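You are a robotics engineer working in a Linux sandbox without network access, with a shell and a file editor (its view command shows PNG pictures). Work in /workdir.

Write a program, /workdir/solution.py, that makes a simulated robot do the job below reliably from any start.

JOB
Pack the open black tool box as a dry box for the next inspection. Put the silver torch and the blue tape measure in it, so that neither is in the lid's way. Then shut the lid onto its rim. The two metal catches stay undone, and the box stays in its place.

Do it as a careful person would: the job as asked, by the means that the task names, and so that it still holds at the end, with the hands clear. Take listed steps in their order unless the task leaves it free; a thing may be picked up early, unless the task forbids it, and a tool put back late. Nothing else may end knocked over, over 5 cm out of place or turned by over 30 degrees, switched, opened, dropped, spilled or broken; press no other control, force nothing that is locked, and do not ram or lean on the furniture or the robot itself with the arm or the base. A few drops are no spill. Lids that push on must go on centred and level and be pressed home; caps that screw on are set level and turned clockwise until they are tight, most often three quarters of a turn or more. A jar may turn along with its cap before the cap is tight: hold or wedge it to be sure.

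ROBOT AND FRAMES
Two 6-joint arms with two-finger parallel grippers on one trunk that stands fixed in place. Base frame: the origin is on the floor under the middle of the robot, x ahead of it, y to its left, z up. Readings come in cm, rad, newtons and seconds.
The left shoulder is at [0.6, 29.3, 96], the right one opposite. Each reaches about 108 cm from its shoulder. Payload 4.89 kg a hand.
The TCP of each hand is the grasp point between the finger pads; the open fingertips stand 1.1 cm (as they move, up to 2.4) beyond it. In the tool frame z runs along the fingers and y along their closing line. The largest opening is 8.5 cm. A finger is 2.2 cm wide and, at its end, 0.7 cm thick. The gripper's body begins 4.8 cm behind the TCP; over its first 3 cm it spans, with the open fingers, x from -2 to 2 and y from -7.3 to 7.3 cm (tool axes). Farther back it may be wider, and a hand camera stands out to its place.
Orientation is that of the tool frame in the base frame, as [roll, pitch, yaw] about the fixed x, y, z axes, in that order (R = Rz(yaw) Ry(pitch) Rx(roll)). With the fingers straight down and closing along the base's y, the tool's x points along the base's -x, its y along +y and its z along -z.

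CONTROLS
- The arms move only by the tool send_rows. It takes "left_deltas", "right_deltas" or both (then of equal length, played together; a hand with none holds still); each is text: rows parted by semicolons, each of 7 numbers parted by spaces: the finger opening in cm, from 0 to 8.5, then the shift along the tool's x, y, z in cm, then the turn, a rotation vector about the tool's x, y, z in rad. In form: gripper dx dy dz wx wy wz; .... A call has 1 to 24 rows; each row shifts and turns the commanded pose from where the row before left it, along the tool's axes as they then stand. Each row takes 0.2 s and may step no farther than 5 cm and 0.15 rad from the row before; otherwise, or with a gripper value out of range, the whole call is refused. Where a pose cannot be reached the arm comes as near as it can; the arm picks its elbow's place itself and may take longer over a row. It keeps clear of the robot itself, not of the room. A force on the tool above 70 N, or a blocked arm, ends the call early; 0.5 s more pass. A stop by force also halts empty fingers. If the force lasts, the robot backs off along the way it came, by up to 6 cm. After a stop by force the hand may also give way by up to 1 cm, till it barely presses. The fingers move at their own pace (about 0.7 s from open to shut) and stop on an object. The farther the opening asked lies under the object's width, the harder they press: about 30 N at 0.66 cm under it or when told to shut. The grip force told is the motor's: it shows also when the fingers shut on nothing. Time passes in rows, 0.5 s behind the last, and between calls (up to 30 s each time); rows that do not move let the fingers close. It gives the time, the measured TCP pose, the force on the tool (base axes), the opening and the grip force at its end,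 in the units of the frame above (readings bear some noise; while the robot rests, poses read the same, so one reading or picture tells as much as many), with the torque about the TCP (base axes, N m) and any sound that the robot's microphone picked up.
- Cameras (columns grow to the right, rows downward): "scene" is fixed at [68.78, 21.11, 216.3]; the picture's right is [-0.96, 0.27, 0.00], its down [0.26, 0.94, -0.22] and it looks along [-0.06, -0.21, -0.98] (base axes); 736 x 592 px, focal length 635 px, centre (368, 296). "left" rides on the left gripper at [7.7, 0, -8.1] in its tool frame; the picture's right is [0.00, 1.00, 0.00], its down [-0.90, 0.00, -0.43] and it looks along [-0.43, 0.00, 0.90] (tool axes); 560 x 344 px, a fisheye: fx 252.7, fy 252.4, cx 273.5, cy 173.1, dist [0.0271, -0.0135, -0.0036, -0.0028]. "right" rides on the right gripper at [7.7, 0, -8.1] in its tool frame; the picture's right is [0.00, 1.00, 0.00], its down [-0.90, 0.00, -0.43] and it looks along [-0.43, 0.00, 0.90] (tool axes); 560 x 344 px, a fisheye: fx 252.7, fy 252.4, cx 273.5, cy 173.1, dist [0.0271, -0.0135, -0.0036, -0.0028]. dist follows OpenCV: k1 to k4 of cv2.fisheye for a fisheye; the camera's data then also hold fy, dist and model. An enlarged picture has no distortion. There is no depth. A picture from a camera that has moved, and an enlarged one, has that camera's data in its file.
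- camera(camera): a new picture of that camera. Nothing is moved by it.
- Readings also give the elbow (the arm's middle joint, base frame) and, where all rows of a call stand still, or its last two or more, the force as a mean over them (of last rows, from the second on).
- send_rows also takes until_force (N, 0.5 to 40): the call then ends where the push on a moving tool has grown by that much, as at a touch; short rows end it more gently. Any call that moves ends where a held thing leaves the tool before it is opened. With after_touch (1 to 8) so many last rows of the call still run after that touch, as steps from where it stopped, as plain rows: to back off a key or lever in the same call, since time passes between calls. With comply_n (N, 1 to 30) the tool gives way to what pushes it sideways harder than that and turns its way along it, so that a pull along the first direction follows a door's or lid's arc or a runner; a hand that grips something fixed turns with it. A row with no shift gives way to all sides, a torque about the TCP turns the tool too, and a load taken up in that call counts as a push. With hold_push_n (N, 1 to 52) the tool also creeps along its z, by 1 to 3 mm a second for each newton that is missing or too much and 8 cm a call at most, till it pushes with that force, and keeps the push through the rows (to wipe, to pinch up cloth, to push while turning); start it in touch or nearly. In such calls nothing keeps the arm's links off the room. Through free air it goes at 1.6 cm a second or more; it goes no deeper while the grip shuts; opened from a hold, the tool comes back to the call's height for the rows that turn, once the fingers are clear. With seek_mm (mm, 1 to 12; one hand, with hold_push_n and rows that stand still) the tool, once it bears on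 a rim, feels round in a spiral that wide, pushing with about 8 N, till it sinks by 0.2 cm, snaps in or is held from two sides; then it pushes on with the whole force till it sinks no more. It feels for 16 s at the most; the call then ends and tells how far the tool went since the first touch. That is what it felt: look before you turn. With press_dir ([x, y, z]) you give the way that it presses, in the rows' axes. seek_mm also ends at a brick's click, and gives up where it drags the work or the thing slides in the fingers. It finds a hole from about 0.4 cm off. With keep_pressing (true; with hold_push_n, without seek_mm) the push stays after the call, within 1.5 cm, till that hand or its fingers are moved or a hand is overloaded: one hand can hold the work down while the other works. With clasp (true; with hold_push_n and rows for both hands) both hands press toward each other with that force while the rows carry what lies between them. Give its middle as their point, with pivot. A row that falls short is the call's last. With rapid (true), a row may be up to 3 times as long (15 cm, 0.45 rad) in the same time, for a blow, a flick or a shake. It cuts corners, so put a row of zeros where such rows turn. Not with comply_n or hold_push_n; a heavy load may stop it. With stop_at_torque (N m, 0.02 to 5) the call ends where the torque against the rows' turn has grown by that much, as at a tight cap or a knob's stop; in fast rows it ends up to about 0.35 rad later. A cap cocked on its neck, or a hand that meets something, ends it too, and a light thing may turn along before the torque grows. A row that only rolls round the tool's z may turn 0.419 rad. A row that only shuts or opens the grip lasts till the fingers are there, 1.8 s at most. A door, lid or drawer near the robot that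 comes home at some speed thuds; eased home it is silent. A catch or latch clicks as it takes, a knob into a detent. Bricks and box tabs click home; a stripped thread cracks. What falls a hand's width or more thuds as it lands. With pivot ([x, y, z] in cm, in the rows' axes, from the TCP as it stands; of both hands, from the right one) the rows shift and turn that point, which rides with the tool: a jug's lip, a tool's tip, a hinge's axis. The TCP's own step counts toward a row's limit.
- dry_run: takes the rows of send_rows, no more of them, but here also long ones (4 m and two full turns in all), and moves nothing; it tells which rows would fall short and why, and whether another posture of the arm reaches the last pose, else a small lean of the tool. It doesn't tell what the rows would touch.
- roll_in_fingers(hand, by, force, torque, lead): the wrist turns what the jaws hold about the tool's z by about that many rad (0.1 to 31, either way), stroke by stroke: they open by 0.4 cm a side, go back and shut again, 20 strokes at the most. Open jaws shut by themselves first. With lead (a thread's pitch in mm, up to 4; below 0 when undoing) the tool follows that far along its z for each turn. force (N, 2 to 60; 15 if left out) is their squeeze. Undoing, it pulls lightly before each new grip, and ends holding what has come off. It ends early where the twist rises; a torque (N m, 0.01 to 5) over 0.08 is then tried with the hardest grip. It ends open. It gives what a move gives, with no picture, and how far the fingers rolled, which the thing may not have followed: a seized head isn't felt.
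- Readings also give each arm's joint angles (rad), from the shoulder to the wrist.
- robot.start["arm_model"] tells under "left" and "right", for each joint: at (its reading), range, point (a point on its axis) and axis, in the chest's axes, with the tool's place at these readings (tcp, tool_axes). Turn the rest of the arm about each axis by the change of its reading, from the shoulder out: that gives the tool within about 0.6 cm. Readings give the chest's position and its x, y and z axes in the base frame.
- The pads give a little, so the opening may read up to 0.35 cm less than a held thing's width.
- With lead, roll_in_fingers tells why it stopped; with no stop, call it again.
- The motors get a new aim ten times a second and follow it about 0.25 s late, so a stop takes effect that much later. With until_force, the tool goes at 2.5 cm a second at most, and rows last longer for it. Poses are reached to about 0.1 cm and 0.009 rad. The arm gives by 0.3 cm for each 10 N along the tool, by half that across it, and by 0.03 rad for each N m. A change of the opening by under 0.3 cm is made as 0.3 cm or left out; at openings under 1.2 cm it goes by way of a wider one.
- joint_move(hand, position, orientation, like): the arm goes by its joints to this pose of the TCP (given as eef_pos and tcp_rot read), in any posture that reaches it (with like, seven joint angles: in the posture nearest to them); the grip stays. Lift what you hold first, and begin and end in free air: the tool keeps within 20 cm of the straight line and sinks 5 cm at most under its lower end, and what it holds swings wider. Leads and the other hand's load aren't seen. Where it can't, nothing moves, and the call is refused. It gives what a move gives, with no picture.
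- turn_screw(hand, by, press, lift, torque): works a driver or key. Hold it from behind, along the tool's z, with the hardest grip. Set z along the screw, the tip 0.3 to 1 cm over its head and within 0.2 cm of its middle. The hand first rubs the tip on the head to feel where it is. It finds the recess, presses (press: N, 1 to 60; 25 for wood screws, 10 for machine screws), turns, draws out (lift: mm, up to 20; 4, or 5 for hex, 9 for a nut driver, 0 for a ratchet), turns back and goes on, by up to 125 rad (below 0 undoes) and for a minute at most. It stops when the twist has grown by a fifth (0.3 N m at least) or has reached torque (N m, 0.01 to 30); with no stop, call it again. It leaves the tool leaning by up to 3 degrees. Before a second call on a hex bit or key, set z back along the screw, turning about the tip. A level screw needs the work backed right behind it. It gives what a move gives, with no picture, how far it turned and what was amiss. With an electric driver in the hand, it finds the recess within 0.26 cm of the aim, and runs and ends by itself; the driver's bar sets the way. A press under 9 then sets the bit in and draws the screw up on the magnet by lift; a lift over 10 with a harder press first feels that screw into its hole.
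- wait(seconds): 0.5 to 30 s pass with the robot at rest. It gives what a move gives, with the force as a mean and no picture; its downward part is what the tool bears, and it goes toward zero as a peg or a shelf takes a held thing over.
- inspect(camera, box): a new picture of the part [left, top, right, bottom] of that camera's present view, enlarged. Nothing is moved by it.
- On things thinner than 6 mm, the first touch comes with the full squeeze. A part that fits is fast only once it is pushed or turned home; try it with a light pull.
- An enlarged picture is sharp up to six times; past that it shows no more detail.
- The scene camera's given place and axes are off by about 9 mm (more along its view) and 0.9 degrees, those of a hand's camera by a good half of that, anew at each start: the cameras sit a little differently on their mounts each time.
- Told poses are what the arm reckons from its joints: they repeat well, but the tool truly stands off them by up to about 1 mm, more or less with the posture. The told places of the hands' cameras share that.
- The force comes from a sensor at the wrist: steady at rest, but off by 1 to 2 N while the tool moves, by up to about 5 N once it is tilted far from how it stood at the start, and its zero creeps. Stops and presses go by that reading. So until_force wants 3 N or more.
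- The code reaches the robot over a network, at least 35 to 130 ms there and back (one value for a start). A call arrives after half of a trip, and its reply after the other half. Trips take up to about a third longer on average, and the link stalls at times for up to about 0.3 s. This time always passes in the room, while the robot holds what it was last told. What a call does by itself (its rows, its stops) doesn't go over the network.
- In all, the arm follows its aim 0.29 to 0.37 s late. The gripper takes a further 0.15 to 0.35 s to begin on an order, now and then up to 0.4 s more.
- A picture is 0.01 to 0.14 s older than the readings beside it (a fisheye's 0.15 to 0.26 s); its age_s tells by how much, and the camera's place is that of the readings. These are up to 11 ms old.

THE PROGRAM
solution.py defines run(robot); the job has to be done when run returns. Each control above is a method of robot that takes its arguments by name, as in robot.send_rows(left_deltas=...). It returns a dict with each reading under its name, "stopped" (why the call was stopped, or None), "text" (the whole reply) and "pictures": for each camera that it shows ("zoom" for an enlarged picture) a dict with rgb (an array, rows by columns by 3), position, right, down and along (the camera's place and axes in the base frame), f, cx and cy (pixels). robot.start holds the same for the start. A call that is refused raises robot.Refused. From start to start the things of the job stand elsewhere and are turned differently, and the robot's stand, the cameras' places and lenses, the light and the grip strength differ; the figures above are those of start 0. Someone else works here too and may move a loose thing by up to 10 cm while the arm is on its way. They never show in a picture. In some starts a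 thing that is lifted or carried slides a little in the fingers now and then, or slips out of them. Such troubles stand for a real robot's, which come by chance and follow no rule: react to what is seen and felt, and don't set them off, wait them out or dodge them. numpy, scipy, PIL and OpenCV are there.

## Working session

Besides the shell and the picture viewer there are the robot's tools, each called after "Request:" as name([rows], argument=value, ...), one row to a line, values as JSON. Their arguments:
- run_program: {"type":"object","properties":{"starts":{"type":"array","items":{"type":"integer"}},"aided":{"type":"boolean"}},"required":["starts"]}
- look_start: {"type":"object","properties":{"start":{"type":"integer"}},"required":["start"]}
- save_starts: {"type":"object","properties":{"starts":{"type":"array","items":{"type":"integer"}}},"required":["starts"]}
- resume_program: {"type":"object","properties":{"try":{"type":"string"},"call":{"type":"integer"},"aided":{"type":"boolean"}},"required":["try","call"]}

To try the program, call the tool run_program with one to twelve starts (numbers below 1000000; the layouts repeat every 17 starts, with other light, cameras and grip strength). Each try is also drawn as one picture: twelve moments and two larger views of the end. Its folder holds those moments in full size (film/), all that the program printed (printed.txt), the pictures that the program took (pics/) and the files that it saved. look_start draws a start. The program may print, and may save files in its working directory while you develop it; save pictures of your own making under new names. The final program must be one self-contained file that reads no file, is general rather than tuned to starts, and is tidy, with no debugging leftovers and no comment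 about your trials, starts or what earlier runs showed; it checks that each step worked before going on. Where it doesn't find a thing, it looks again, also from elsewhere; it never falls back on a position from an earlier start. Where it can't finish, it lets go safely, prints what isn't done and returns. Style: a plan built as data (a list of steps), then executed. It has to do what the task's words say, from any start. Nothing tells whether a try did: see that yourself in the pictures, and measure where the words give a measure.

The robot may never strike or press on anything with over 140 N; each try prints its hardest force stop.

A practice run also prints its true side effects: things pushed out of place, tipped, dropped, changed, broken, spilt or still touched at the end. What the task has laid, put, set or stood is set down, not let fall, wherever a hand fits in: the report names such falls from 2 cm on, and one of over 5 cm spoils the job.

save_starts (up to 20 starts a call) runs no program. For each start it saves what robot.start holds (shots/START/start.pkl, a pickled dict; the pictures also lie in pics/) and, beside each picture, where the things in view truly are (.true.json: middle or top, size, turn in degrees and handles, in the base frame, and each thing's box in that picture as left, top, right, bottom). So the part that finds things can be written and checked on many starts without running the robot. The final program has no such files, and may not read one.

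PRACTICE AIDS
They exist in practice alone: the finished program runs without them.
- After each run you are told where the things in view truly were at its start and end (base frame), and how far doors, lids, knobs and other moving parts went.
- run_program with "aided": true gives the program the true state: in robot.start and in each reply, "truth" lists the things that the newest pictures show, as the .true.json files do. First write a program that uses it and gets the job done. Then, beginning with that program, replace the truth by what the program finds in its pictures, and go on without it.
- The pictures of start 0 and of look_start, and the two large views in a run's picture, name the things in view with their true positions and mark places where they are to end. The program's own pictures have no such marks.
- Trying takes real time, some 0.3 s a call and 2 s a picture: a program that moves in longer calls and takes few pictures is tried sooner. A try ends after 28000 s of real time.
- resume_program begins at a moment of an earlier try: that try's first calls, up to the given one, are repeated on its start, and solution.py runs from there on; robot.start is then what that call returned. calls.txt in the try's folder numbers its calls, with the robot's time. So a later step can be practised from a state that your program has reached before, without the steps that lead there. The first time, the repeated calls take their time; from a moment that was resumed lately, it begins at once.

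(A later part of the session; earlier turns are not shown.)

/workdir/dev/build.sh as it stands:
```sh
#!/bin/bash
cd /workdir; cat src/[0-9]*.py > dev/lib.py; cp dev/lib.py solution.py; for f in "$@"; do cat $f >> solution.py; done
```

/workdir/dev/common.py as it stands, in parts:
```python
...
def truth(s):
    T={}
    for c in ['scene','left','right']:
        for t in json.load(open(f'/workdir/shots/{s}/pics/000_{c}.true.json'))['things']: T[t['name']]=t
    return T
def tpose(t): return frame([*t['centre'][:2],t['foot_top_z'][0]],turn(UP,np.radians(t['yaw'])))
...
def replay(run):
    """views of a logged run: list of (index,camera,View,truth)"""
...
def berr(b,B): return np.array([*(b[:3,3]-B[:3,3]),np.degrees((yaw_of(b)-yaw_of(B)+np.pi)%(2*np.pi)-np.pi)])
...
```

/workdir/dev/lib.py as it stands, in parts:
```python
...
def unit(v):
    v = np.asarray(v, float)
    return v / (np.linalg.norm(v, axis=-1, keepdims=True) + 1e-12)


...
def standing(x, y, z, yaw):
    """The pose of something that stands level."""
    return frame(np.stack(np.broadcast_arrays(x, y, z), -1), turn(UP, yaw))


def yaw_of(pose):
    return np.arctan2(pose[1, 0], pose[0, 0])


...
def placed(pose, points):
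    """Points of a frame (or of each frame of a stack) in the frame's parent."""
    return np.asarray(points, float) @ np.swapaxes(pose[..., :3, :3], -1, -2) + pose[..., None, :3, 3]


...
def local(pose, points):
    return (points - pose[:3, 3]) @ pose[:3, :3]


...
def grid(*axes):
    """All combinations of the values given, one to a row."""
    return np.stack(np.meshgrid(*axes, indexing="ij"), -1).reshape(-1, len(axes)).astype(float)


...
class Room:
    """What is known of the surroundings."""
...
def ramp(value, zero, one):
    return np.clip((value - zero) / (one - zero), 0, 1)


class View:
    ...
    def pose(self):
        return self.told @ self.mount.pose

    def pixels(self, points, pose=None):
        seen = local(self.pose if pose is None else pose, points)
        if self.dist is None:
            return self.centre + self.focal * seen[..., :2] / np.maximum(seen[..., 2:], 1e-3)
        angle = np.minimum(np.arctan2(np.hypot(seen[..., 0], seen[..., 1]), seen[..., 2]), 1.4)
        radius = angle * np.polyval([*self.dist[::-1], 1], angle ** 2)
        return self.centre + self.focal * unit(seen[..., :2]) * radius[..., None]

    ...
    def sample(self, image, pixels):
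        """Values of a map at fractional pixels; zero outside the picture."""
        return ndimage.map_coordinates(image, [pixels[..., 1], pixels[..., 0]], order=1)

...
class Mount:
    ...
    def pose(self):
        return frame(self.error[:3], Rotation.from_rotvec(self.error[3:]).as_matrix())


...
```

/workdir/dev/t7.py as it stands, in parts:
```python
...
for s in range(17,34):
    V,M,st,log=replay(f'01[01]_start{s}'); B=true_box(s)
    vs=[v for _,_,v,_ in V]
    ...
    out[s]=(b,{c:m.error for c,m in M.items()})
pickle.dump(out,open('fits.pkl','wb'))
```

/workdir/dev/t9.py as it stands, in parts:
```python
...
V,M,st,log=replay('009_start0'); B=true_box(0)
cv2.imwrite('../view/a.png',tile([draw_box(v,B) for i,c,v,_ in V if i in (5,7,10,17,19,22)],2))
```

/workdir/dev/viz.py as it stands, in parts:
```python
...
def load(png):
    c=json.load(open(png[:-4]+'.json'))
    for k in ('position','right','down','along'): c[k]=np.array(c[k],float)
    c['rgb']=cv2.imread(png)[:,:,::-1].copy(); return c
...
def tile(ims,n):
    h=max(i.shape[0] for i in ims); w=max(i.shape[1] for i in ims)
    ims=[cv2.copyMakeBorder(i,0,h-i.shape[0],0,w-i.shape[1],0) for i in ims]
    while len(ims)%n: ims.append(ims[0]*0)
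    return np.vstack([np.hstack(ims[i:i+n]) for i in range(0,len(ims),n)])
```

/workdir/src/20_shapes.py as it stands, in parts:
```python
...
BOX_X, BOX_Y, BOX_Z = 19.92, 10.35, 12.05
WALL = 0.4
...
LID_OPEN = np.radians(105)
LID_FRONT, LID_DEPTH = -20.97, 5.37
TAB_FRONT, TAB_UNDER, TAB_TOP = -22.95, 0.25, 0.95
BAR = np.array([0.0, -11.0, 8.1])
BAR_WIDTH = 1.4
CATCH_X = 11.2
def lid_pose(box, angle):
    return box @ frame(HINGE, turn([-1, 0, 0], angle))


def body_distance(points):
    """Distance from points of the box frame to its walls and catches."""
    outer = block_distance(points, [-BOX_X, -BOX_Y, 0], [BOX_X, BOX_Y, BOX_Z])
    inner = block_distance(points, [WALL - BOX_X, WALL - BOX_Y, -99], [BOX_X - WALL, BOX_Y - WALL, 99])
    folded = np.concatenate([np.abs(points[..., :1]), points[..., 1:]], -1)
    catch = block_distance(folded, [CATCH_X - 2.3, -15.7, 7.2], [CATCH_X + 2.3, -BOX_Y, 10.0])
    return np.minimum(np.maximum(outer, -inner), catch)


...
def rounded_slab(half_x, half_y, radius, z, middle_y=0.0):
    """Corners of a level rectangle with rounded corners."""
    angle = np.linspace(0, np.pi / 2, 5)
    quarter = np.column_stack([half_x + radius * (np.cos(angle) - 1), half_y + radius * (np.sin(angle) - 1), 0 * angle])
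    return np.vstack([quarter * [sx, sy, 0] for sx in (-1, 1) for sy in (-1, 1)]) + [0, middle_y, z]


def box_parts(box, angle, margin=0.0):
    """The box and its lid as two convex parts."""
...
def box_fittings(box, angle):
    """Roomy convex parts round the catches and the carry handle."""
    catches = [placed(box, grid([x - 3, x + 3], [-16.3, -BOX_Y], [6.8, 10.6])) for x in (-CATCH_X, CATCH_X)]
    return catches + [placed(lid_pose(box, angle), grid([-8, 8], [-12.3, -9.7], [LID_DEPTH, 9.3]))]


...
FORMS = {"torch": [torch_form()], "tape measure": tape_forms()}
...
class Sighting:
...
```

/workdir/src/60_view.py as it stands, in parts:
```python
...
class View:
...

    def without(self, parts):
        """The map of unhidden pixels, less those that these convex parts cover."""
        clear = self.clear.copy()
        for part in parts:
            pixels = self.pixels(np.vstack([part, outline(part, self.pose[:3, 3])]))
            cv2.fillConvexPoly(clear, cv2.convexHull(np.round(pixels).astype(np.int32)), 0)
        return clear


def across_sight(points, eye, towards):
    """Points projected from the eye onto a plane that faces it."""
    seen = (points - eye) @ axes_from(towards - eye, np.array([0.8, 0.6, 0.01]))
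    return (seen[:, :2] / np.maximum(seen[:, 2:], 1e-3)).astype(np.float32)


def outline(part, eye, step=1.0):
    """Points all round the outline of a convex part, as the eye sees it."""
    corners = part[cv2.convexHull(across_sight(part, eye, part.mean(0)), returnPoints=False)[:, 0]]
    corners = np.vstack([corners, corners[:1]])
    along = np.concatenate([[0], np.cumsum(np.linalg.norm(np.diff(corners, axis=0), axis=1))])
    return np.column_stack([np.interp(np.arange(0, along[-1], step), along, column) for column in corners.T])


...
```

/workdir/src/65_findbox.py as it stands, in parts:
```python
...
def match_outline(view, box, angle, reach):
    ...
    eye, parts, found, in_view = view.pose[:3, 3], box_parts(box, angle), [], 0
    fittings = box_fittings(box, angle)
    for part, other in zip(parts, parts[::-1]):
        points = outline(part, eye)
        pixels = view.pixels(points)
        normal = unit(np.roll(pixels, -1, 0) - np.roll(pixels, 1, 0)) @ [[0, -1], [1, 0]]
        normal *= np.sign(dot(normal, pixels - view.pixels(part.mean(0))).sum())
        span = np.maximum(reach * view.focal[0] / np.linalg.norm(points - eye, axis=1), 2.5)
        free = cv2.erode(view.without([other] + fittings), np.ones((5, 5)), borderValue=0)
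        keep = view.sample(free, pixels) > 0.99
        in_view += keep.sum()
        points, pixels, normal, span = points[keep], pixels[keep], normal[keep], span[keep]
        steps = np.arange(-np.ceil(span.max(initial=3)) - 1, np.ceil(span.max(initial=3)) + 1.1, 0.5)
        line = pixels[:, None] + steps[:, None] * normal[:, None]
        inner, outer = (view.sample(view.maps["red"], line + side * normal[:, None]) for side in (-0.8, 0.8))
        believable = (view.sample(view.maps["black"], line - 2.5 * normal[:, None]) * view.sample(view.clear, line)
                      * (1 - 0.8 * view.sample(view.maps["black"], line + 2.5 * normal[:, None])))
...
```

```bash
cd /workdir/dev; cat > hull.py <<'EOF'
from common import *
from viz import tile
fits=pickle.load(open('fits.pkl','rb')); VS=[]
for s in range(17,34):
    V,M,st,log=replay(f'01[01]_start{s}'); b,e=fits[s]
    for c in M: M[c].error=e[c]
    VS+=[(v,b) for i,c,v,_ in V if c!='scene']
def slice_(o,u,w,ur,wr,sc=40,lid=True):
    A,Bv=np.meshgrid(np.arange(*ur,1/sc),np.arange(wr[1],wr[0],-1/sc)); P=np.array(o)+A[...,None]*np.array(u)+Bv[...,None]*np.array(w)
    vals=[]
    for v,b in VS:
        F=lid_pose(b,LID_OPEN) if lid else b; W=placed(F,P.reshape(-1,3))
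        if np.linalg.norm(W.mean(0)-v.pose[:3,3])>42: continue
        px=v.pixels(W); c=v.sample(v.clear,px)
        if c.mean()<0.8: continue
        wood=(1-v.maps['grey'])*ramp(v.maps['light'],0.35,0.7)
        vals.append(v.sample(wood.astype(np.float32),px)*c)
    vals=np.sort(np.array(vals),0)[-4:].mean(0).reshape(A.shape)
    im=cv2.cvtColor((255*vals).astype(np.uint8),cv2.COLOR_GRAY2BGR)
    for g in range(int(np.ceil(ur[0])),int(ur[1])+1):
        x=int(round((g-ur[0])*sc)); cv2.line(im,(x,0),(x,im.shape[0]),(0,160,0),1); cv2.putText(im,str(g),(x+2,12),0,0.4,(0,0,255))
    for g in range(int(np.ceil(wr[0])),int(wr[1])+1):
        y=int(round((wr[1]-g)*sc)); cv2.line(im,(0,y),(im.shape[1],y),(0,160,0),1); cv2.putText(im,str(g),(2,y-2),0,0.4,(0,0,255))
    return im
ims=[slice_([0,0,0.6],[1,0,0],[0,-1,0],(-5,14),(19,24)),slice_([0,0,0],[0,0,1],[0,-1,0],(-2,7),(19,24),60),
     slice_([11.2,0,0],[0,0,1],[0,-1,0],(-2,7),(19,24),60),slice_([7,0,0],[0,0,1],[0,-1,0],(-2,7),(19,24),60),
     slice_([11.2,0,0],[0,-1,0],[0,0,1],(8,18),(5,14),35,False),slice_([0,0,0],[0,-1,0],[0,0,1],(8,18),(5,14),35,False)]
cv2.imwrite('../view/a.png',tile(ims,2))
EOF
python hull.py
```

```text
(no output)
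```

View /workdir/view/a.png

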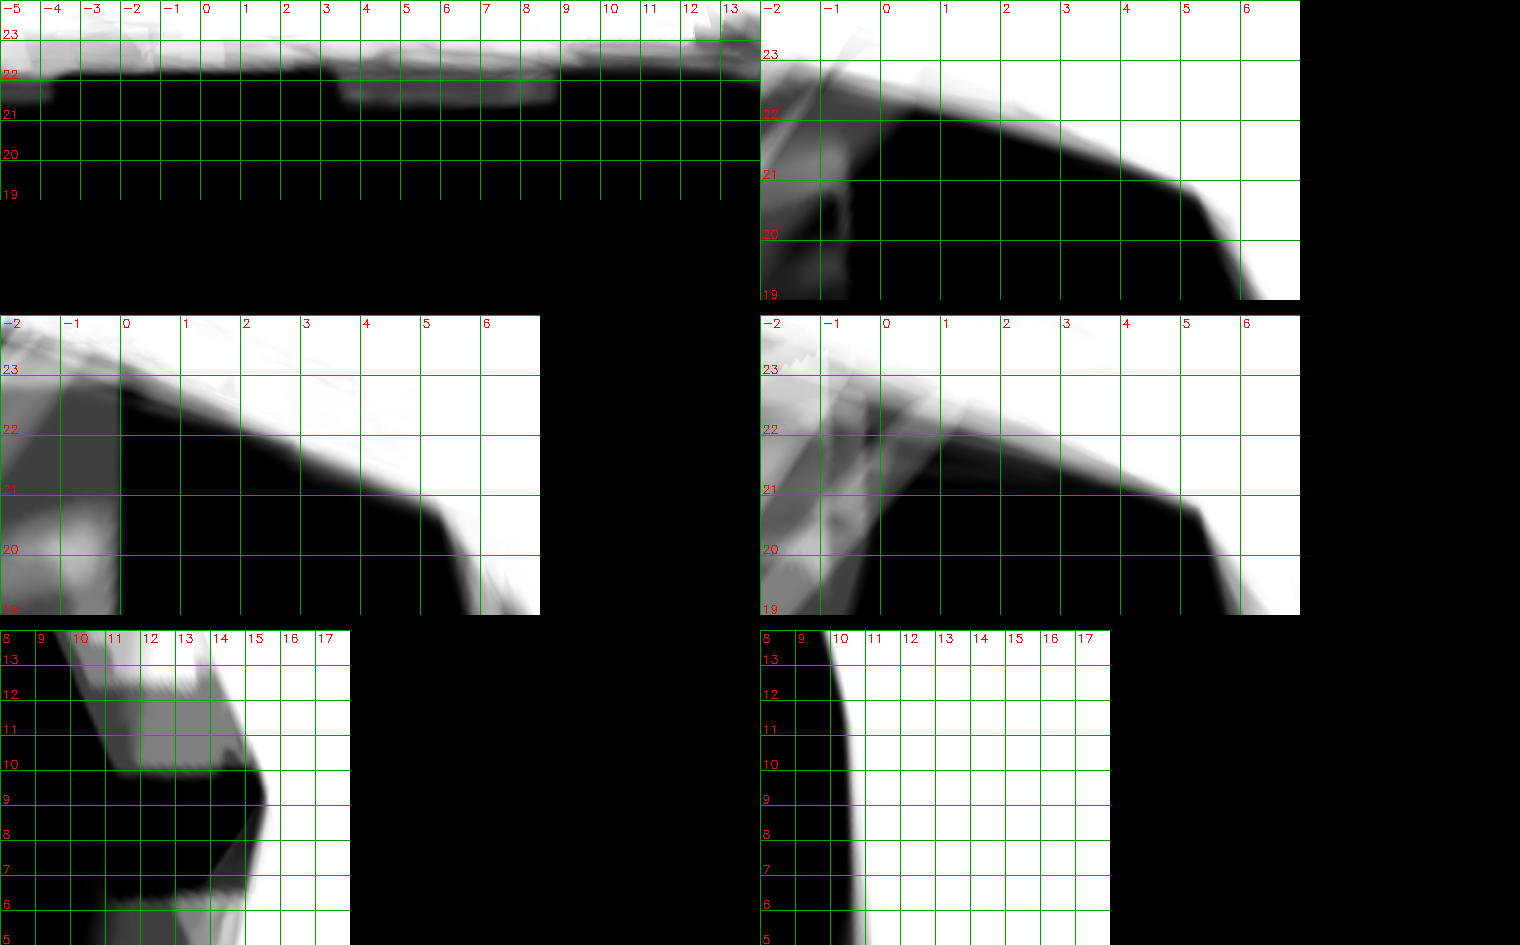

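```bash
cd /workdir/dev; cat > hull2.py <<'EOF'
from common import *
from viz import tile
fits=pickle.load(open('fits.pkl','rb')); VS=[]
for s in range(17,34):
    V,M,st,log=replay(f'01[01]_start{s}'); b,e=fits[s]
    for c in M: M[c].error=e[c]
    VS+=[(v,b) for i,c,v,_ in V if c!='scene']
def slice_(o,u,w,ur,wr,sc=40):
    A,Bv=np.meshgrid(np.arange(*ur,1/sc),np.arange(wr[1],wr[0],-1/sc)); P=np.array(o)+A[...,None]*np.array(u)+Bv[...,None]*np.array(w)
    vals=[]
    for v,b in VS:
        F=lid_pose(b,LID_OPEN); W=placed(F,P.reshape(-1,3))
        if np.linalg.norm(W.mean(0)-v.pose[:3,3])>50 or local(F,v.pose[:3,3])[2]<7: continue
        px=v.pixels(W); c=v.sample(v.clear,px)
        if c.mean()<0.9: continue
        r=v.rgb.astype(np.float32); red=ramp(np.log(r[...,0]+12)-np.log(r[...,1]+12),0.3,0.7)
        x=v.sample(red,px)
        if x.max()>0.8: vals.append(x)
    print(len(vals)); vals=np.array(vals).mean(0).reshape(A.shape)
    im=cv2.applyColorMap((255*vals).astype(np.uint8),cv2.COLORMAP_INFERNO)
    for g in range(int(np.ceil(ur[0])),int(ur[1])+1):
        x=int(round((g-ur[0])*sc)); cv2.line(im,(x,0),(x,im.shape[0]),(0,160,0),1); cv2.putText(im,str(g),(x+2,12),0,0.4,(255,255,255))
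    for g in range(int(np.ceil(wr[0])),int(wr[1])+1):
        y=int(round((wr[1]-g)*sc)); cv2.line(im,(0,y),(im.shape[1],y),(0,160,0),1); cv2.putText(im,str(g),(2,y-2),0,0.4,(255,255,255))
    return im
ims=[slice_([0,0,8.1],[1,0,0],[0,-1,0],(-9,9),(7,14)),slice_([0,0,0],[0,0,1],[0,-1,0],(4,12),(7,14),60)]
cv2.imwrite('../view/a.png',tile(ims,2))
EOF
python hull2.py
```

```text
4
5
```

View /workdir/view/a.png

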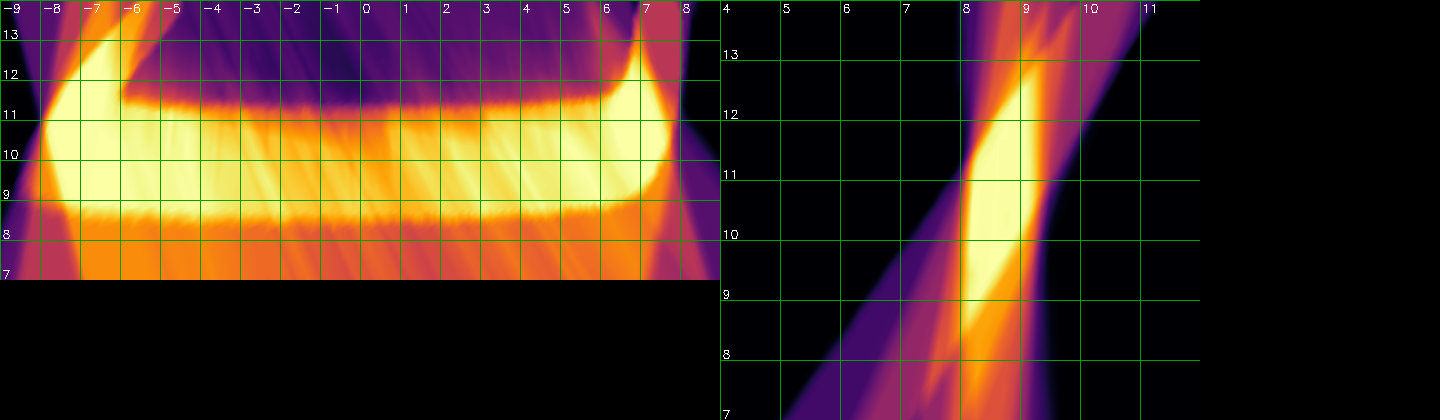

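```bash
cd /workdir; python - <<'EOF'
p='src/20_shapes.py'; s=open(p).read()
s=s.replace("-22.95, 0.25, 0.95","-22.25, 0.25, 0.95").replace("BAR = np.array([0.0, -11.0, 8.1])","BAR = np.array([0.0, -10.6, 8.65])").replace("BAR_WIDTH = 1.4","BAR_WIDTH = 1.25")
s=s.replace("[CATCH_X - 2.3, -15.7, 7.2], [CATCH_X + 2.3, -BOX_Y, 10.0]","[CATCH_X - 2.3, -15.5, 6.8], [CATCH_X + 2.3, -BOX_Y, 10.0]")
s=s.replace("[-16.3, -BOX_Y], [6.8, 10.6]","[-16.0, -BOX_Y], [6.3, 10.6]")
s=s.replace("""    return catches + [placed(lid_pose(box, angle), grid([-8, 8], [-12.3, -9.7], [LID_DEPTH, 9.3]))]""",
"""    on_lid = [grid([-8.3, 8.3], [-11.8, -9.4], [LID_DEPTH, 9.7])]
    on_lid += [grid([x - half, x + half], [TAB_FRONT - 0.3, LID_FRONT], [0, 1.4]) for x, half in ((0, 3.7), (-CATCH_X, 2.6), (CATCH_X, 2.6))]
    return catches + [placed(lid_pose(box, angle), part) for part in on_lid]""")
s=s.replace("Roomy convex parts round the catches and the carry handle.","Roomy convex parts round the catches, the carry handle and the lid's tabs.")
open(p,'w').write(s)
EOF
cat > src/67_findthings.py <<'EOF'
# ---------------------------------------------------------------- finding the torch and the tape measure

SURE = 0.36     # a match of at least this score is the thing


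def stencils(form, pose, eye, level, cell):
    """What the thing covers on a level plane as seen from the eye: all of it, and its coloured parts."""
    middle = int(11 / cell)
    whole, coloured = np.zeros((2, 2 * middle + 1, 2 * middle + 1), np.uint8)
    parts = [(placed(pose, corners), paint) for corners, paint in form.parts]
    for corners, paint in sorted(parts, key=lambda part: -np.linalg.norm(part[0].mean(0) - eye)):
        flat = eye[:2] + (corners[:, :2] - eye[:2]) * (level - eye[2]) / (corners[:, 2:] - eye[2])
        hull = cv2.convexHull(np.round(16 * ((flat - pose[:2, 3]) / cell + middle)).astype(np.int32))
        cv2.fillConvexPoly(whole, hull, 255, cv2.LINE_AA, 4)
        cv2.fillConvexPoly(coloured, hull, 255 * paint, cv2.LINE_AA, 4)
    return whole / np.float32(255), coloured / np.float32(255)


def contrast_kernel(inside, whole, cell, least_area):
    """Weights that take the mean over a band round the thing from the mean over `inside`."""
    away = cell * cv2.distanceTransform((whole < 0.5).astype(np.uint8), cv2.DIST_L2, 3)
    band = ramp(away, 0, 0.7) * ramp(away, 2.6, 1.6)
    return inside / max(inside.sum(), least_area / cell ** 2) - band / band.sum()


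def match_form(views, form, centre, radius, yaws, cell, on_bench):
    """The best fit of a form that rests near a point, over views given with their maps of usable pixels."""
    level = centre[2] + form.holds[0][2]
    steps = cell * np.arange(-int(radius / cell) - int(11 / cell), int(radius / cell) + int(11 / cell) + 1)
    plane = np.dstack([*np.meshgrid(centre[0] + steps, centre[1] + steps), np.full((len(steps),) * 2, level)])
    total, seen, best_weight = 0.0, 0.0, 0.0
    for view, usable in views:
        eye, pixels = view.pose[:3, 3], view.pixels(plane)
        known = view.sample(usable, pixels)
        steep = unit(eye - centre)[2]
        if steep < 0.4 or known.mean() < 0.03:
            continue
        colour, grey = (known * view.sample(view.maps[key], pixels) for key in (form.colour, "grey"))
        weight = steep ** 2 * view.focal[0] / np.linalg.norm(eye - centre)
        scores, shares = [], []
        for yaw in yaws:
            whole, coloured = stencils(form, standing(*centre, yaw), eye, level, cell)
            score = cv2.matchTemplate(colour, contrast_kernel(coloured, whole, cell, 5), cv2.TM_CCORR)
            if form.colour == "blue":
                shape = cv2.matchTemplate(grey, contrast_kernel(whole, whole, cell, 5), cv2.TM_CCORR)
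                score = np.minimum(0.6 * score + 0.6 * shape, 3 * score) if on_bench else 1.3 * score
            scores.append(score)
            shares.append(cv2.matchTemplate(known, whole / whole.sum(), cv2.TM_CCORR))
        total, seen, best_weight = total + weight * np.array(scores), seen + weight * np.array(shares), max(best_weight, weight)
    if not best_weight:
        return Sighting(form, standing(*centre, 0))
    score = total / np.maximum(seen, 0.7 * best_weight)
    which, row, column = np.unravel_index(np.argmax(score), score.shape)
    offset = cell * (np.array([column, row, 0]) - np.array([1, 1, 0]) * int(radius / cell))
    return Sighting(form, standing(*(centre + offset), yaws[which]), float(score.max()))


def find_thing(room, views, name, centres, radius, in_box=False):
    """The best sighting of a thing on the bench, or in the box, within a radius of any of these points."""
    views = [(view, view.into_box(room) if in_box else view.beside_box(room)) for view in views]
    ground = room.bench + WALL * in_box
    rough = [match_form(views, form, np.array([*centre[:2], ground]), radius, np.radians(np.arange(0, 360, 15)), 0.5, not in_box)
             for centre in centres for form in FORMS[name]]
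    found = []
    for seen in sorted(rough, key=lambda seen: -seen.score)[:4]:
        for reach, turns, cell in ((3, np.arange(0, 360, 12), 0.35), (0.8, np.arange(-8, 9, 2), 0.2)):
            seen = match_form(views, seen.form, seen.pose[:3, 3], reach, yaw_of(seen.pose) + np.radians(turns), cell, not in_box)
        found.append(seen)
    find_thing.all = found
    return max(found, key=lambda seen: seen.score)


EOF
python - <<'EOF'
p='/workdir/src/60_view.py'; s=open(p).read()
a=s.index("    def without(self, parts):"); b=s.index("def across_sight")
s=s[:a]+'''    def cover(self, parts):
        """1 on the pixels that these convex parts cover."""
        cover = np.zeros_like(self.clear)
        for part in parts:
            pixels = self.pixels(np.vstack([part, outline(part, self.pose[:3, 3])]))
            cv2.fillConvexPoly(cover, cv2.convexHull(np.round(pixels).astype(np.int32)), 1)
        return cover

    def beside_box(self, room):
        """1 on the pixels that show neither the robot nor the box."""
        return self.clear * (1 - self.cover(box_parts(room.box, room.lid, 0.3) + box_fittings(room.box, room.lid)))

    def into_box(self, room):
        """1 on the pixels that show the box's inside."""
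        mouth = placed(room.box, rounded_slab(BOX_X - WALL, BOX_Y - WALL, 1, BOX_Z))
        return self.clear * self.cover([mouth]) * (1 - self.cover(box_parts(room.box, room.lid)[1:]))


'''+s[b:]
open(p,'w').write(s)
p='/workdir/src/65_findbox.py'; s=open(p).read()
s=s.replace("view.without([other] + fittings)","view.clear * (1 - view.cover([other] + fittings))")
open(p,'w').write(s)
EOF
dev/build.sh; cd dev; cat >> common.py <<'EOF'
def fitted(s):
    V,M,st,log=replay(f'01[01]_start{s}'); b,e=pickle.load(open('/workdir/dev/fits.pkl','rb'))[s]
    for c in M: M[c].error=e[c]
    r=Room(); r.box=b; return [v for _,_,v,_ in V],r,st
def terr(seen,t,name):
    e=berr(seen.pose,tpose(t)); return '%d [%5.1f %5.1f %4.0f] %.2f'%([f is seen.form for f in FORMS[name]].index(True),e[0],e[1],e[3],seen.score)
EOF
cat > t10.py <<'EOF'
from common import *
C=grid([58,84],[-52,-26,0,26,52])
for s in range(17,34):
    vs,r,st=fitted(s); T=truth(s%17); line=f'{s}'
    for name in FORMS:
        t=time.time(); seen=find_thing(r,[vs[3]],name,C,14)
        other=max([x.score for x in find_thing.all if np.linalg.norm(x.pose[:2,3]-T[name]['centre'][:2])>5],default=0)
        line+=' | '+terr(seen,T[name],name)+' other %.2f %.1fs'%(other,time.time()-t)
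        for k in ((7,8) if name!='torch' else (12,13)):
            seen=find_thing(r,[vs[k]],name,[np.array(T[name]['centre'])+[5,-5,0]],13); line+='  '+terr(seen,T[name],name)
    print(line,flush=True)
EOF
python t10.py
```

```text
17 | 0 [ -0.2   0.1    1] 0.84 other 0.00 0.2s  0 [  0.0   0.0    1] 0.83  0 [  0.0   0.0    1] 0.85 | 0 [  0.1   0.0   -5] 0.70 other 0.00 0.6s  0 [  0.1  -0.1    1] 0.70  0 [  0.1  -0.1   -1] 0.72
18 | 0 [ -0.4  -0.2    1] 0.82 other 0.69 0.2s  0 [ -0.2   0.0    1] 0.86  0 [  0.0  -0.2    1] 0.84 | 0 [ -0.1   0.0   -0] 0.78 other 0.00 0.6s  0 [  0.0   0.0    1] 0.70  0 [  0.0   0.0   -1] 0.75
19 | 0 [  0.4   0.5    1] 0.86 other 0.65 0.2s  0 [ -0.1   0.1    1] 0.80  0 [  0.0   0.3    1] 0.86 | 0 [ -0.1   0.2    2] 0.74 other 0.54 0.6s  0 [  0.1   0.4   -0] 0.71  0 [  0.2   0.3   -0] 0.75
20 | 0 [  0.0   0.1   -0] 0.86 other 0.65 0.2s  0 [  0.7   0.3  178] 0.80  0 [ -0.2   0.1   -0] 0.87 | 0 [ -0.0   0.0    4] 0.66 other 0.00 0.6s  0 [  0.0  -0.2    1] 0.79  0 [  0.2  -0.2   -2] 0.81
21 | 0 [  0.0   0.2   -1] 0.83 other 0.73 0.3s  0 [ -0.1  -0.1    1] 0.84  0 [ -0.2   0.1    1] 0.85 | 0 [  0.1   0.1   -2] 0.67 other 0.00 0.6s  0 [  0.2   0.0    3] 0.80  0 [  0.0  -0.1   -0] 0.78
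22 | 0 [  0.1   0.0   -0] 0.88 other 0.48 0.3s  0 [  0.0   0.0   -0] 0.88  0 [  0.2   0.0   -0] 0.86 | 0 [ -0.2   0.2   -0] 0.70 other 0.45 0.6s  0 [ -0.2  -0.2   -2] 0.79  0 [ -0.2  -0.2   -1] 0.77
23 | 0 [ 21.6  87.4   32] 0.84 other 0.84 0.3s  0 [  0.0   0.0    2] 0.79  0 [  0.1   0.1   -0] 0.83 | 0 [  0.8  -0.1  -27] 0.58 other 0.11 0.6s  0 [  0.1   0.0    1] 0.73  0 [  0.1   0.3   -0] 0.78
24 | 0 [ -0.1   0.1   -0] 0.81 other 0.55 0.3s  0 [  0.0   0.1   -0] 0.83  0 [  0.0   0.0   -0] 0.79 | 0 [  0.2   0.5   -6] 0.75 other 0.00 0.6s  0 [  0.2   0.4   -0] 0.77  0 [  0.1   0.3   -2] 0.73
25 | 0 [  0.0  -0.2   -0] 0.88 other 0.51 0.3s  0 [ -0.4   0.0   -0] 0.91  0 [ -0.2   0.0   -0] 0.91 | 0 [ -0.2   0.0    2] 0.67 other 0.53 0.6s  0 [ -0.1  -0.2    2] 0.68  0 [ -0.6  -0.4   -7] 0.59
26 | 0 [ -0.2   0.2    2] 0.85 other 0.51 0.2s  0 [ -0.3   0.0   -0] 0.76  0 [  5.0  -5.0  -19] 0.00 | 0 [ -0.2   0.0   -9] 0.88 other 0.00 0.6s  0 [ -0.2  -0.4   -1] 0.79  0 [  0.0  -0.4   -0] 0.82
27 | 0 [ -0.3   0.2   -0] 0.76 other 0.47 0.3s  0 [  0.0   0.0   -0] 0.81  0 [  0.0   0.1   -0] 0.85 | 0 [  0.0   0.1    2] 0.63 other 0.00 0.6s  0 [ -0.2   0.0   -0] 0.74  0 [ -0.2   0.0   -2] 0.67
28 | 0 [  0.3   0.4   -1] 0.80 other 0.58 0.3s  0 [ -0.1  -0.2    1] 0.85  0 [ -0.2  -0.2    1] 0.85 | 0 [  0.1  -0.2   -4] 0.66 other 0.00 0.6s  0 [ -0.2  -0.2   -0] 0.80  0 [ -0.2  -0.2    2] 0.83
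29 | 0 [  0.2  -0.1    1] 0.90 other 0.64 0.2s  0 [ -0.2   0.0    1] 0.92  0 [  0.0   0.0    1] 0.89 | 0 [  0.1   0.3    3] 0.79 other 0.00 0.6s  0 [  0.0   0.1   -2] 0.70  0 [  0.2   0.1   -2] 0.71
30 | 0 [ -0.3  -0.2   -1] 0.92 other 0.60 0.2s  0 [ -0.4  -0.2    1] 0.90  0 [ -0.1   0.0   -0] 0.91 | 0 [ -0.0  -0.2   -1] 0.80 other 0.48 0.6s  0 [  0.0  -0.4   -1] 0.74  0 [  0.0  -0.4   -0] 0.79
31 | 0 [  0.2   0.0   -0] 0.87 other 0.51 0.3s  0 [  0.0   0.0   -0] 0.86  0 [  0.2   0.1   -0] 0.84 | 0 [  0.1  -0.2   -5] 0.73 other 0.00 0.6s  0 [ -0.1  -0.4   -1] 0.76  0 [  0.0   0.0   -3] 0.72
32 | 0 [ -5.9  76.7  -13] 0.92 other 0.92 0.3s  0 [  0.0   0.0   -1] 0.78  0 [ -0.2  -0.2   -0] 0.84 | 0 [ -0.2  -0.0   -1] 0.77 other 0.55 0.6s  0 [  0.0  -0.2   -1] 0.78  0 [  0.2  -0.4    2] 0.86
33 | 0 [  0.0   0.4   -0] 0.81 other 0.52 0.3s  0 [  0.0  -0.1   -0] 0.84  0 [ -0.2   0.5 -178] 0.74 | 0 [ -0.7   0.7 -105] 0.38 other 0.00 0.6s  0 [ -0.2   0.1   -0] 0.75  0 [  0.0   0.1    2] 0.72
```

```bash
cd /workdir/dev; cat > t11.py <<'EOF'
from common import *
from viz import tile
C=grid([58,84],[-52,-26,0,26,52]); ims=[]
def ortho(v,c,key=None,h=2):
    st=np.arange(-14,14,0.1); P=np.dstack([*np.meshgrid(c[0]+st,c[1]+st),np.full((len(st),)*2,93+h)]); px=v.pixels(P).astype(np.float32)
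    if key: return cv2.cvtColor((255*cv2.remap(v.maps[key].astype(np.float32),px[...,0],px[...,1],1)).astype(np.uint8),cv2.COLOR_GRAY2BGR)
    return cv2.remap(v.rgb[...,::-1].copy(),px[...,0],px[...,1],1)
for s,k in ((23,3),(32,3),(18,3),(21,3),(20,12),(33,13),(29,3),(26,3)):
    vs,r,st=fitted(s); T=truth(s%17); name='torch'
    if k==3 and s not in (29,26):
        find_thing(r,[vs[3]],name,C,14); o=max([x for x in find_thing.all if np.linalg.norm(x.pose[:2,3]-T[name]['centre'][:2])>5],key=lambda x:x.score); c=o.pose[:3,3]
    else: c=T[name]['centre']
    ims+=[ortho(vs[k],c),ortho(vs[k],c,'silver'),ortho(vs[k],c,'grey')]
cv2.imwrite('../view/a.png',tile(ims,6))
EOF
python t11.py
```

```text
(no output)
```

View /workdir/view/a.png

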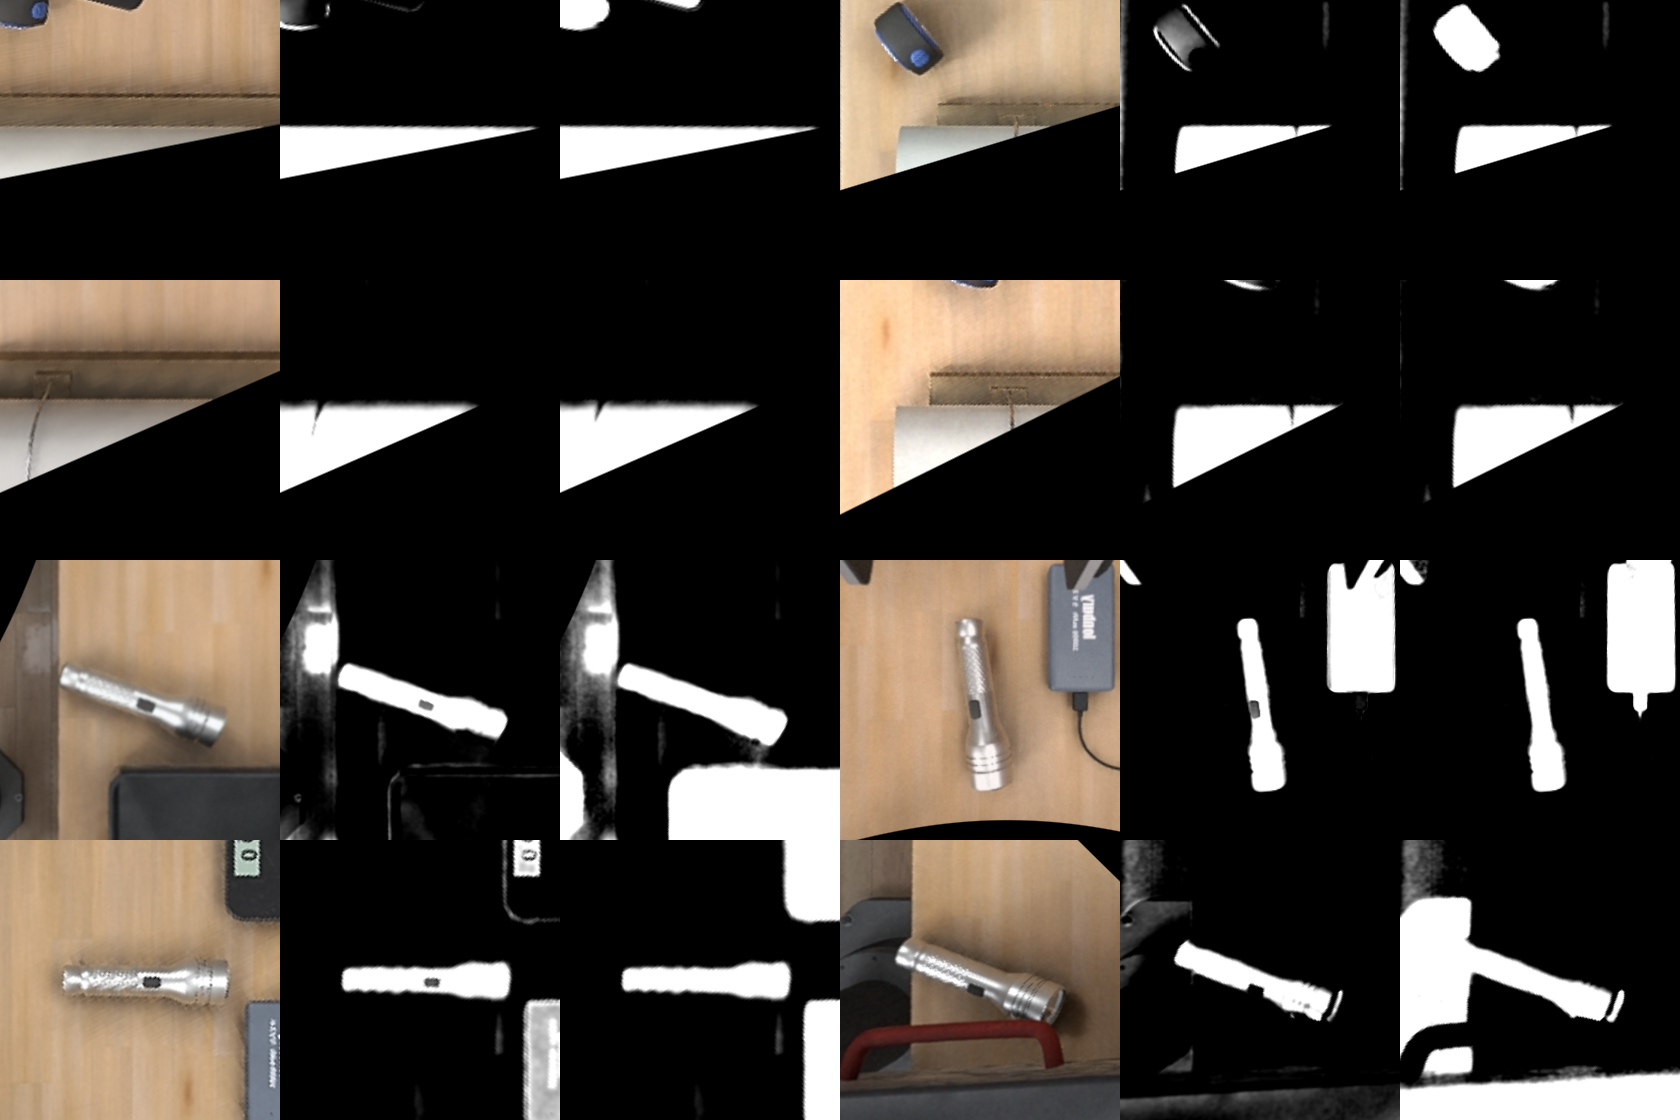

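```bash
cd /workdir; python - <<'EOF'
p='/workdir/src/67_findthings.py'; s=open(p).read()
s=s.replace('''    """Weights that take the mean over a band round the thing from the mean over `inside`."""''','''    """Weights that reward a colour on `inside` and punish it in a band round the whole thing."""''')
s=s.replace("""    band = ramp(away, 0, 0.7) * ramp(away, 2.6, 1.6)
    return inside / max(inside.sum(), least_area / cell ** 2) - band / band.sum()""","""    band = (1 - whole) * ramp(away, 2.2, 1.0)
    return inside / max(inside.sum(), 5 / cell ** 2) - 1.3 * band / band.sum()""").replace(", least_area","").replace("cell, 5)","cell)")
open(p,'w').write(s)
EOF
dev/build.sh; cd dev; cat > t10.py <<'EOF'
from common import *
C=grid([58,84],[-52,-26,0,26,52])
for s in range(17,34):
    vs,r,st=fitted(s); T=truth(s%17); line=f'{s}'
    for name in FORMS:
        for use in ([vs[3]],vs[:7]+vs[9:12]):
            t=time.time(); seen=find_thing(r,use,name,C,14)
            other=max([x.score for x in find_thing.all if np.linalg.norm(x.pose[:2,3]-T[name]['centre'][:2])>5],default=0)
            line+='|'+terr(seen,T[name],name)+' o%.2f'%(other)
        for k in ((7,8) if name!='torch' else (12,13)):
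            seen=find_thing(r,[vs[k]],name,[np.array(T[name]['centre'])+[5,-5,0]],13); line+=' '+terr(seen,T[name],name)[-11:]
    print(line.replace('  ',' '),'%.1f'%(time.time()-t),flush=True)
EOF
python t10.py
```

```text
17|0 [ -0.2  0.1  1] 0.83 o0.00|0 [ -0.2  0.1  1] 0.76 o0.00   1] 0.82   1] 0.84|0 [ 0.1  0.0  -4] 0.69 o0.00|0 [ 0.1  0.0  -3] 0.71 o0.00   1] 0.70  -1] 0.73 5.7
18|0 [ -0.4 -0.2  1] 0.81 o0.51|0 [ -0.4 -0.2  1] 0.75 o0.32   1] 0.85   1] 0.83|0 [ 0.0  0.1  -0] 0.77 o0.00|0 [ 0.0  0.0  2] 0.68 o0.00   1] 0.70  -1] 0.74 5.1
19|0 [ 0.4  0.5  1] 0.81 o0.50|0 [ 0.4  0.3  1] 0.77 o0.56   1] 0.79   1] 0.84|0 [ -0.1  0.2  2] 0.72 o0.45|0 [ 0.1  0.4  -8] 0.48 o0.24  -0] 0.70  -0] 0.74 5.7
20|0 [ 0.0  0.1  -0] 0.83 o0.47|0 [ 0.0  0.1  -0] 0.80 o0.48  178] 0.72  -0] 0.83|0 [ -0.0  0.0  4] 0.66 o0.00|0 [ -0.0 -0.2  -3] 0.74 o0.00   1] 0.78  -2] 0.80 6.1
21|0 [ 0.0  0.2  -1] 0.78 o0.57|0 [ -0.1  0.2  1] 0.77 o0.38   1] 0.82   1] 0.82|0 [ 0.0  0.1  -2] 0.66 o0.00|0 [ 0.0 -0.1  -2] 0.72 o0.00   3] 0.79  -0] 0.77 6.0
22|0 [ 0.1  0.0  -0] 0.83 o0.43|0 [ 0.1  0.0  -0] 0.83 o0.56  -0] 0.86  -0] 0.84|0 [ -0.2  0.2  -2] 0.69 o0.44|0 [ -0.2  0.2  -0] 0.71 o0.33  -2] 0.78   1] 0.76 5.3
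23|0 [ -0.1  0.1  2] 0.77 o0.75|0 [ -0.1  0.1  2] 0.73 o0.43   2] 0.78  -0] 0.82|0 [ 0.3  0.1  -2] 0.62 o0.10|0 [ 0.4  0.3  -3] 0.55 o0.11  -1] 0.72  -0] 0.76 6.0
24|0 [ -0.1  0.1  -0] 0.80 o0.36|0 [ -0.2  0.1  -0] 0.76 o0.47  -0] 0.82  -0] 0.79|0 [ 0.2  0.5  -2] 0.74 o0.03|0 [ 0.2  0.4  -0] 0.74 o0.04  -0] 0.76  -2] 0.73 5.7
25|0 [ 0.0 -0.2  -0] 0.86 o0.36|0 [ 0.0 -0.2  -0] 0.82 o0.33  -0] 0.88  -0] 0.89|0 [ -0.2  0.0  2] 0.67 o0.43|0 [ -0.2  0.0  2] 0.65 o0.48   2] 0.69  -3] 0.53 5.9
26|0 [ -0.2  0.0  -0] 0.82 o0.38|0 [ -0.2  0.0  -0] 0.79 o0.35  -0] 0.73  -19] 0.00|0 [ -0.1 -0.0  -7] 0.85 o0.00|0 [ -0.2  0.0  -4] 0.78 o0.00  -0] 0.78  -0] 0.80 6.0
27|0 [ -0.3  0.2  -0] 0.75 o0.45|0 [ -0.3  0.4  -0] 0.71 o0.52  -0] 0.80  -0] 0.83|0 [ 0.0  0.1  1] 0.62 o0.00|0 [ -0.0  0.0  4] 0.62 o0.00  -0] 0.74  -2] 0.66 5.9
28|0 [ 0.1  0.3  1] 0.77 o0.50|0 [ 0.1  0.1  -1] 0.78 o0.53   1] 0.84   1] 0.83|0 [ 0.1 -0.2  -4] 0.65 o0.00|0 [ 0.1 -0.2  -2] 0.73 o0.18  -0] 0.79   2] 0.81 6.4
29|0 [ 0.4 -0.1  1] 0.85 o0.48|0 [ 0.2  0.0  1] 0.79 o0.27   1] 0.88   1] 0.85|0 [ 0.2  0.3  3] 0.75 o0.00|0 [ 0.2  0.3  3] 0.66 o0.00  -2] 0.70  -2] 0.71 6.6
30|0 [ -0.3 -0.2  1] 0.85 o0.44|0 [ -0.1 -0.1  1] 0.81 o0.28   1] 0.86  -0] 0.87|0 [ -0.0 -0.2  -1] 0.77 o0.43|0 [ -0.1 -0.2  -1] 0.80 o0.28  -1] 0.73  -0] 0.77 6.1
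31|0 [ 0.2  0.0  -0] 0.85 o0.46|0 [ 0.2 -0.1  -0] 0.81 o0.48  -0] 0.84  -0] 0.83|0 [ 0.1 -0.2  -5] 0.72 o0.00|0 [ -0.1 -0.1  -3] 0.69 o0.00  -1] 0.76  -3] 0.72 5.9
32|0 [ -5.7 76.5 -13] 0.83 o0.83|0 [ -0.6 -0.4 -174] 0.66 o0.42  -0] 0.76  -0] 0.82|0 [ -0.2 -0.0  -1] 0.76 o0.47|0 [ -0.2 -0.1  -0] 0.70 o0.00  -1] 0.78   2] 0.85 6.2
33|0 [ 0.0  0.3  -0] 0.79 o0.35|0 [ 0.0  0.2  -0] 0.78 o0.45  -0] 0.83  180] 0.68|0 [ -0.5  0.9 -110] 0.38 o0.00|0 [ 0.0  0.1  2] 0.68 o0.00  -0] 0.74   2] 0.71 5.1
```

```bash
cd /workdir; python - <<'EOF'
p='/workdir/src/67_findthings.py'; s=open(p).read()
s=s.replace("(0.8, np.arange(-8, 9, 2), 0.2))","(1.2, grid([0, 180], np.arange(-8, 9, 2)).sum(1), 0.2))")
open(p,'w').write(s)
EOF
dev/build.sh; cd dev; cat > t11.py <<'EOF'
from common import *
from viz import tile
C=grid([58,84],[-52,-26,0,26,52]); ims=[]
def ortho(v,c,key=None,h=2):
    st=np.arange(-14,14,0.1); P=np.dstack([*np.meshgrid(c[0]+st,c[1]+st),np.full((len(st),)*2,93+h)]); px=v.pixels(P).astype(np.float32)
    if key: return cv2.cvtColor((255*cv2.remap(v.maps[key].astype(np.float32),px[...,0],px[...,1],1)).astype(np.uint8),cv2.COLOR_GRAY2BGR)
    return cv2.remap(v.rgb[...,::-1].copy(),px[...,0],px[...,1],1)
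for s,name,m in ((19,'torch',1),(22,'torch',1),(27,'torch',1),(28,'torch',1),(19,'tape measure',0),(25,'tape measure',1),(30,'tape measure',0),(32,'tape measure',0)):
    vs,r,st=fitted(s); T=truth(s%17)
    find_thing(r,vs[:7]+vs[9:12] if m else [vs[3]],name,C,14); o=max([x for x in find_thing.all if np.linalg.norm(x.pose[:2,3]-T[name]['centre'][:2])>5],key=lambda x:x.score); c=o.pose[:3,3]
    print(s,name,c,o.score)
    ims+=[ortho(vs[3],c),ortho(vs[3],c,o.form.colour),ortho(vs[3],c,'grey')]
cv2.imwrite('../view/a.png',tile(ims,6))
EOF
python t11.py
```

```text
19 torch [99.4  28.15 92.93] 0.5598421842612753
22 torch [ 79.9  -68.8   93.11] 0.5556440541796472
27 torch [ 79.55 -58.65  93.08] 0.5169170271800757
28 torch [ 95.65 -58.    92.82] 0.5328575029047284
19 tape measure [ 78.   -32.15  92.93] 0.4505770802497864
25 tape measure [ 83.  -37.3  93. ] 0.48333996793380973
30 tape measure [ 82.7  -42.3   93.08] 0.4326420982266723
32 tape measure [ 83.   -32.65  93.08] 0.4687353111821042
```

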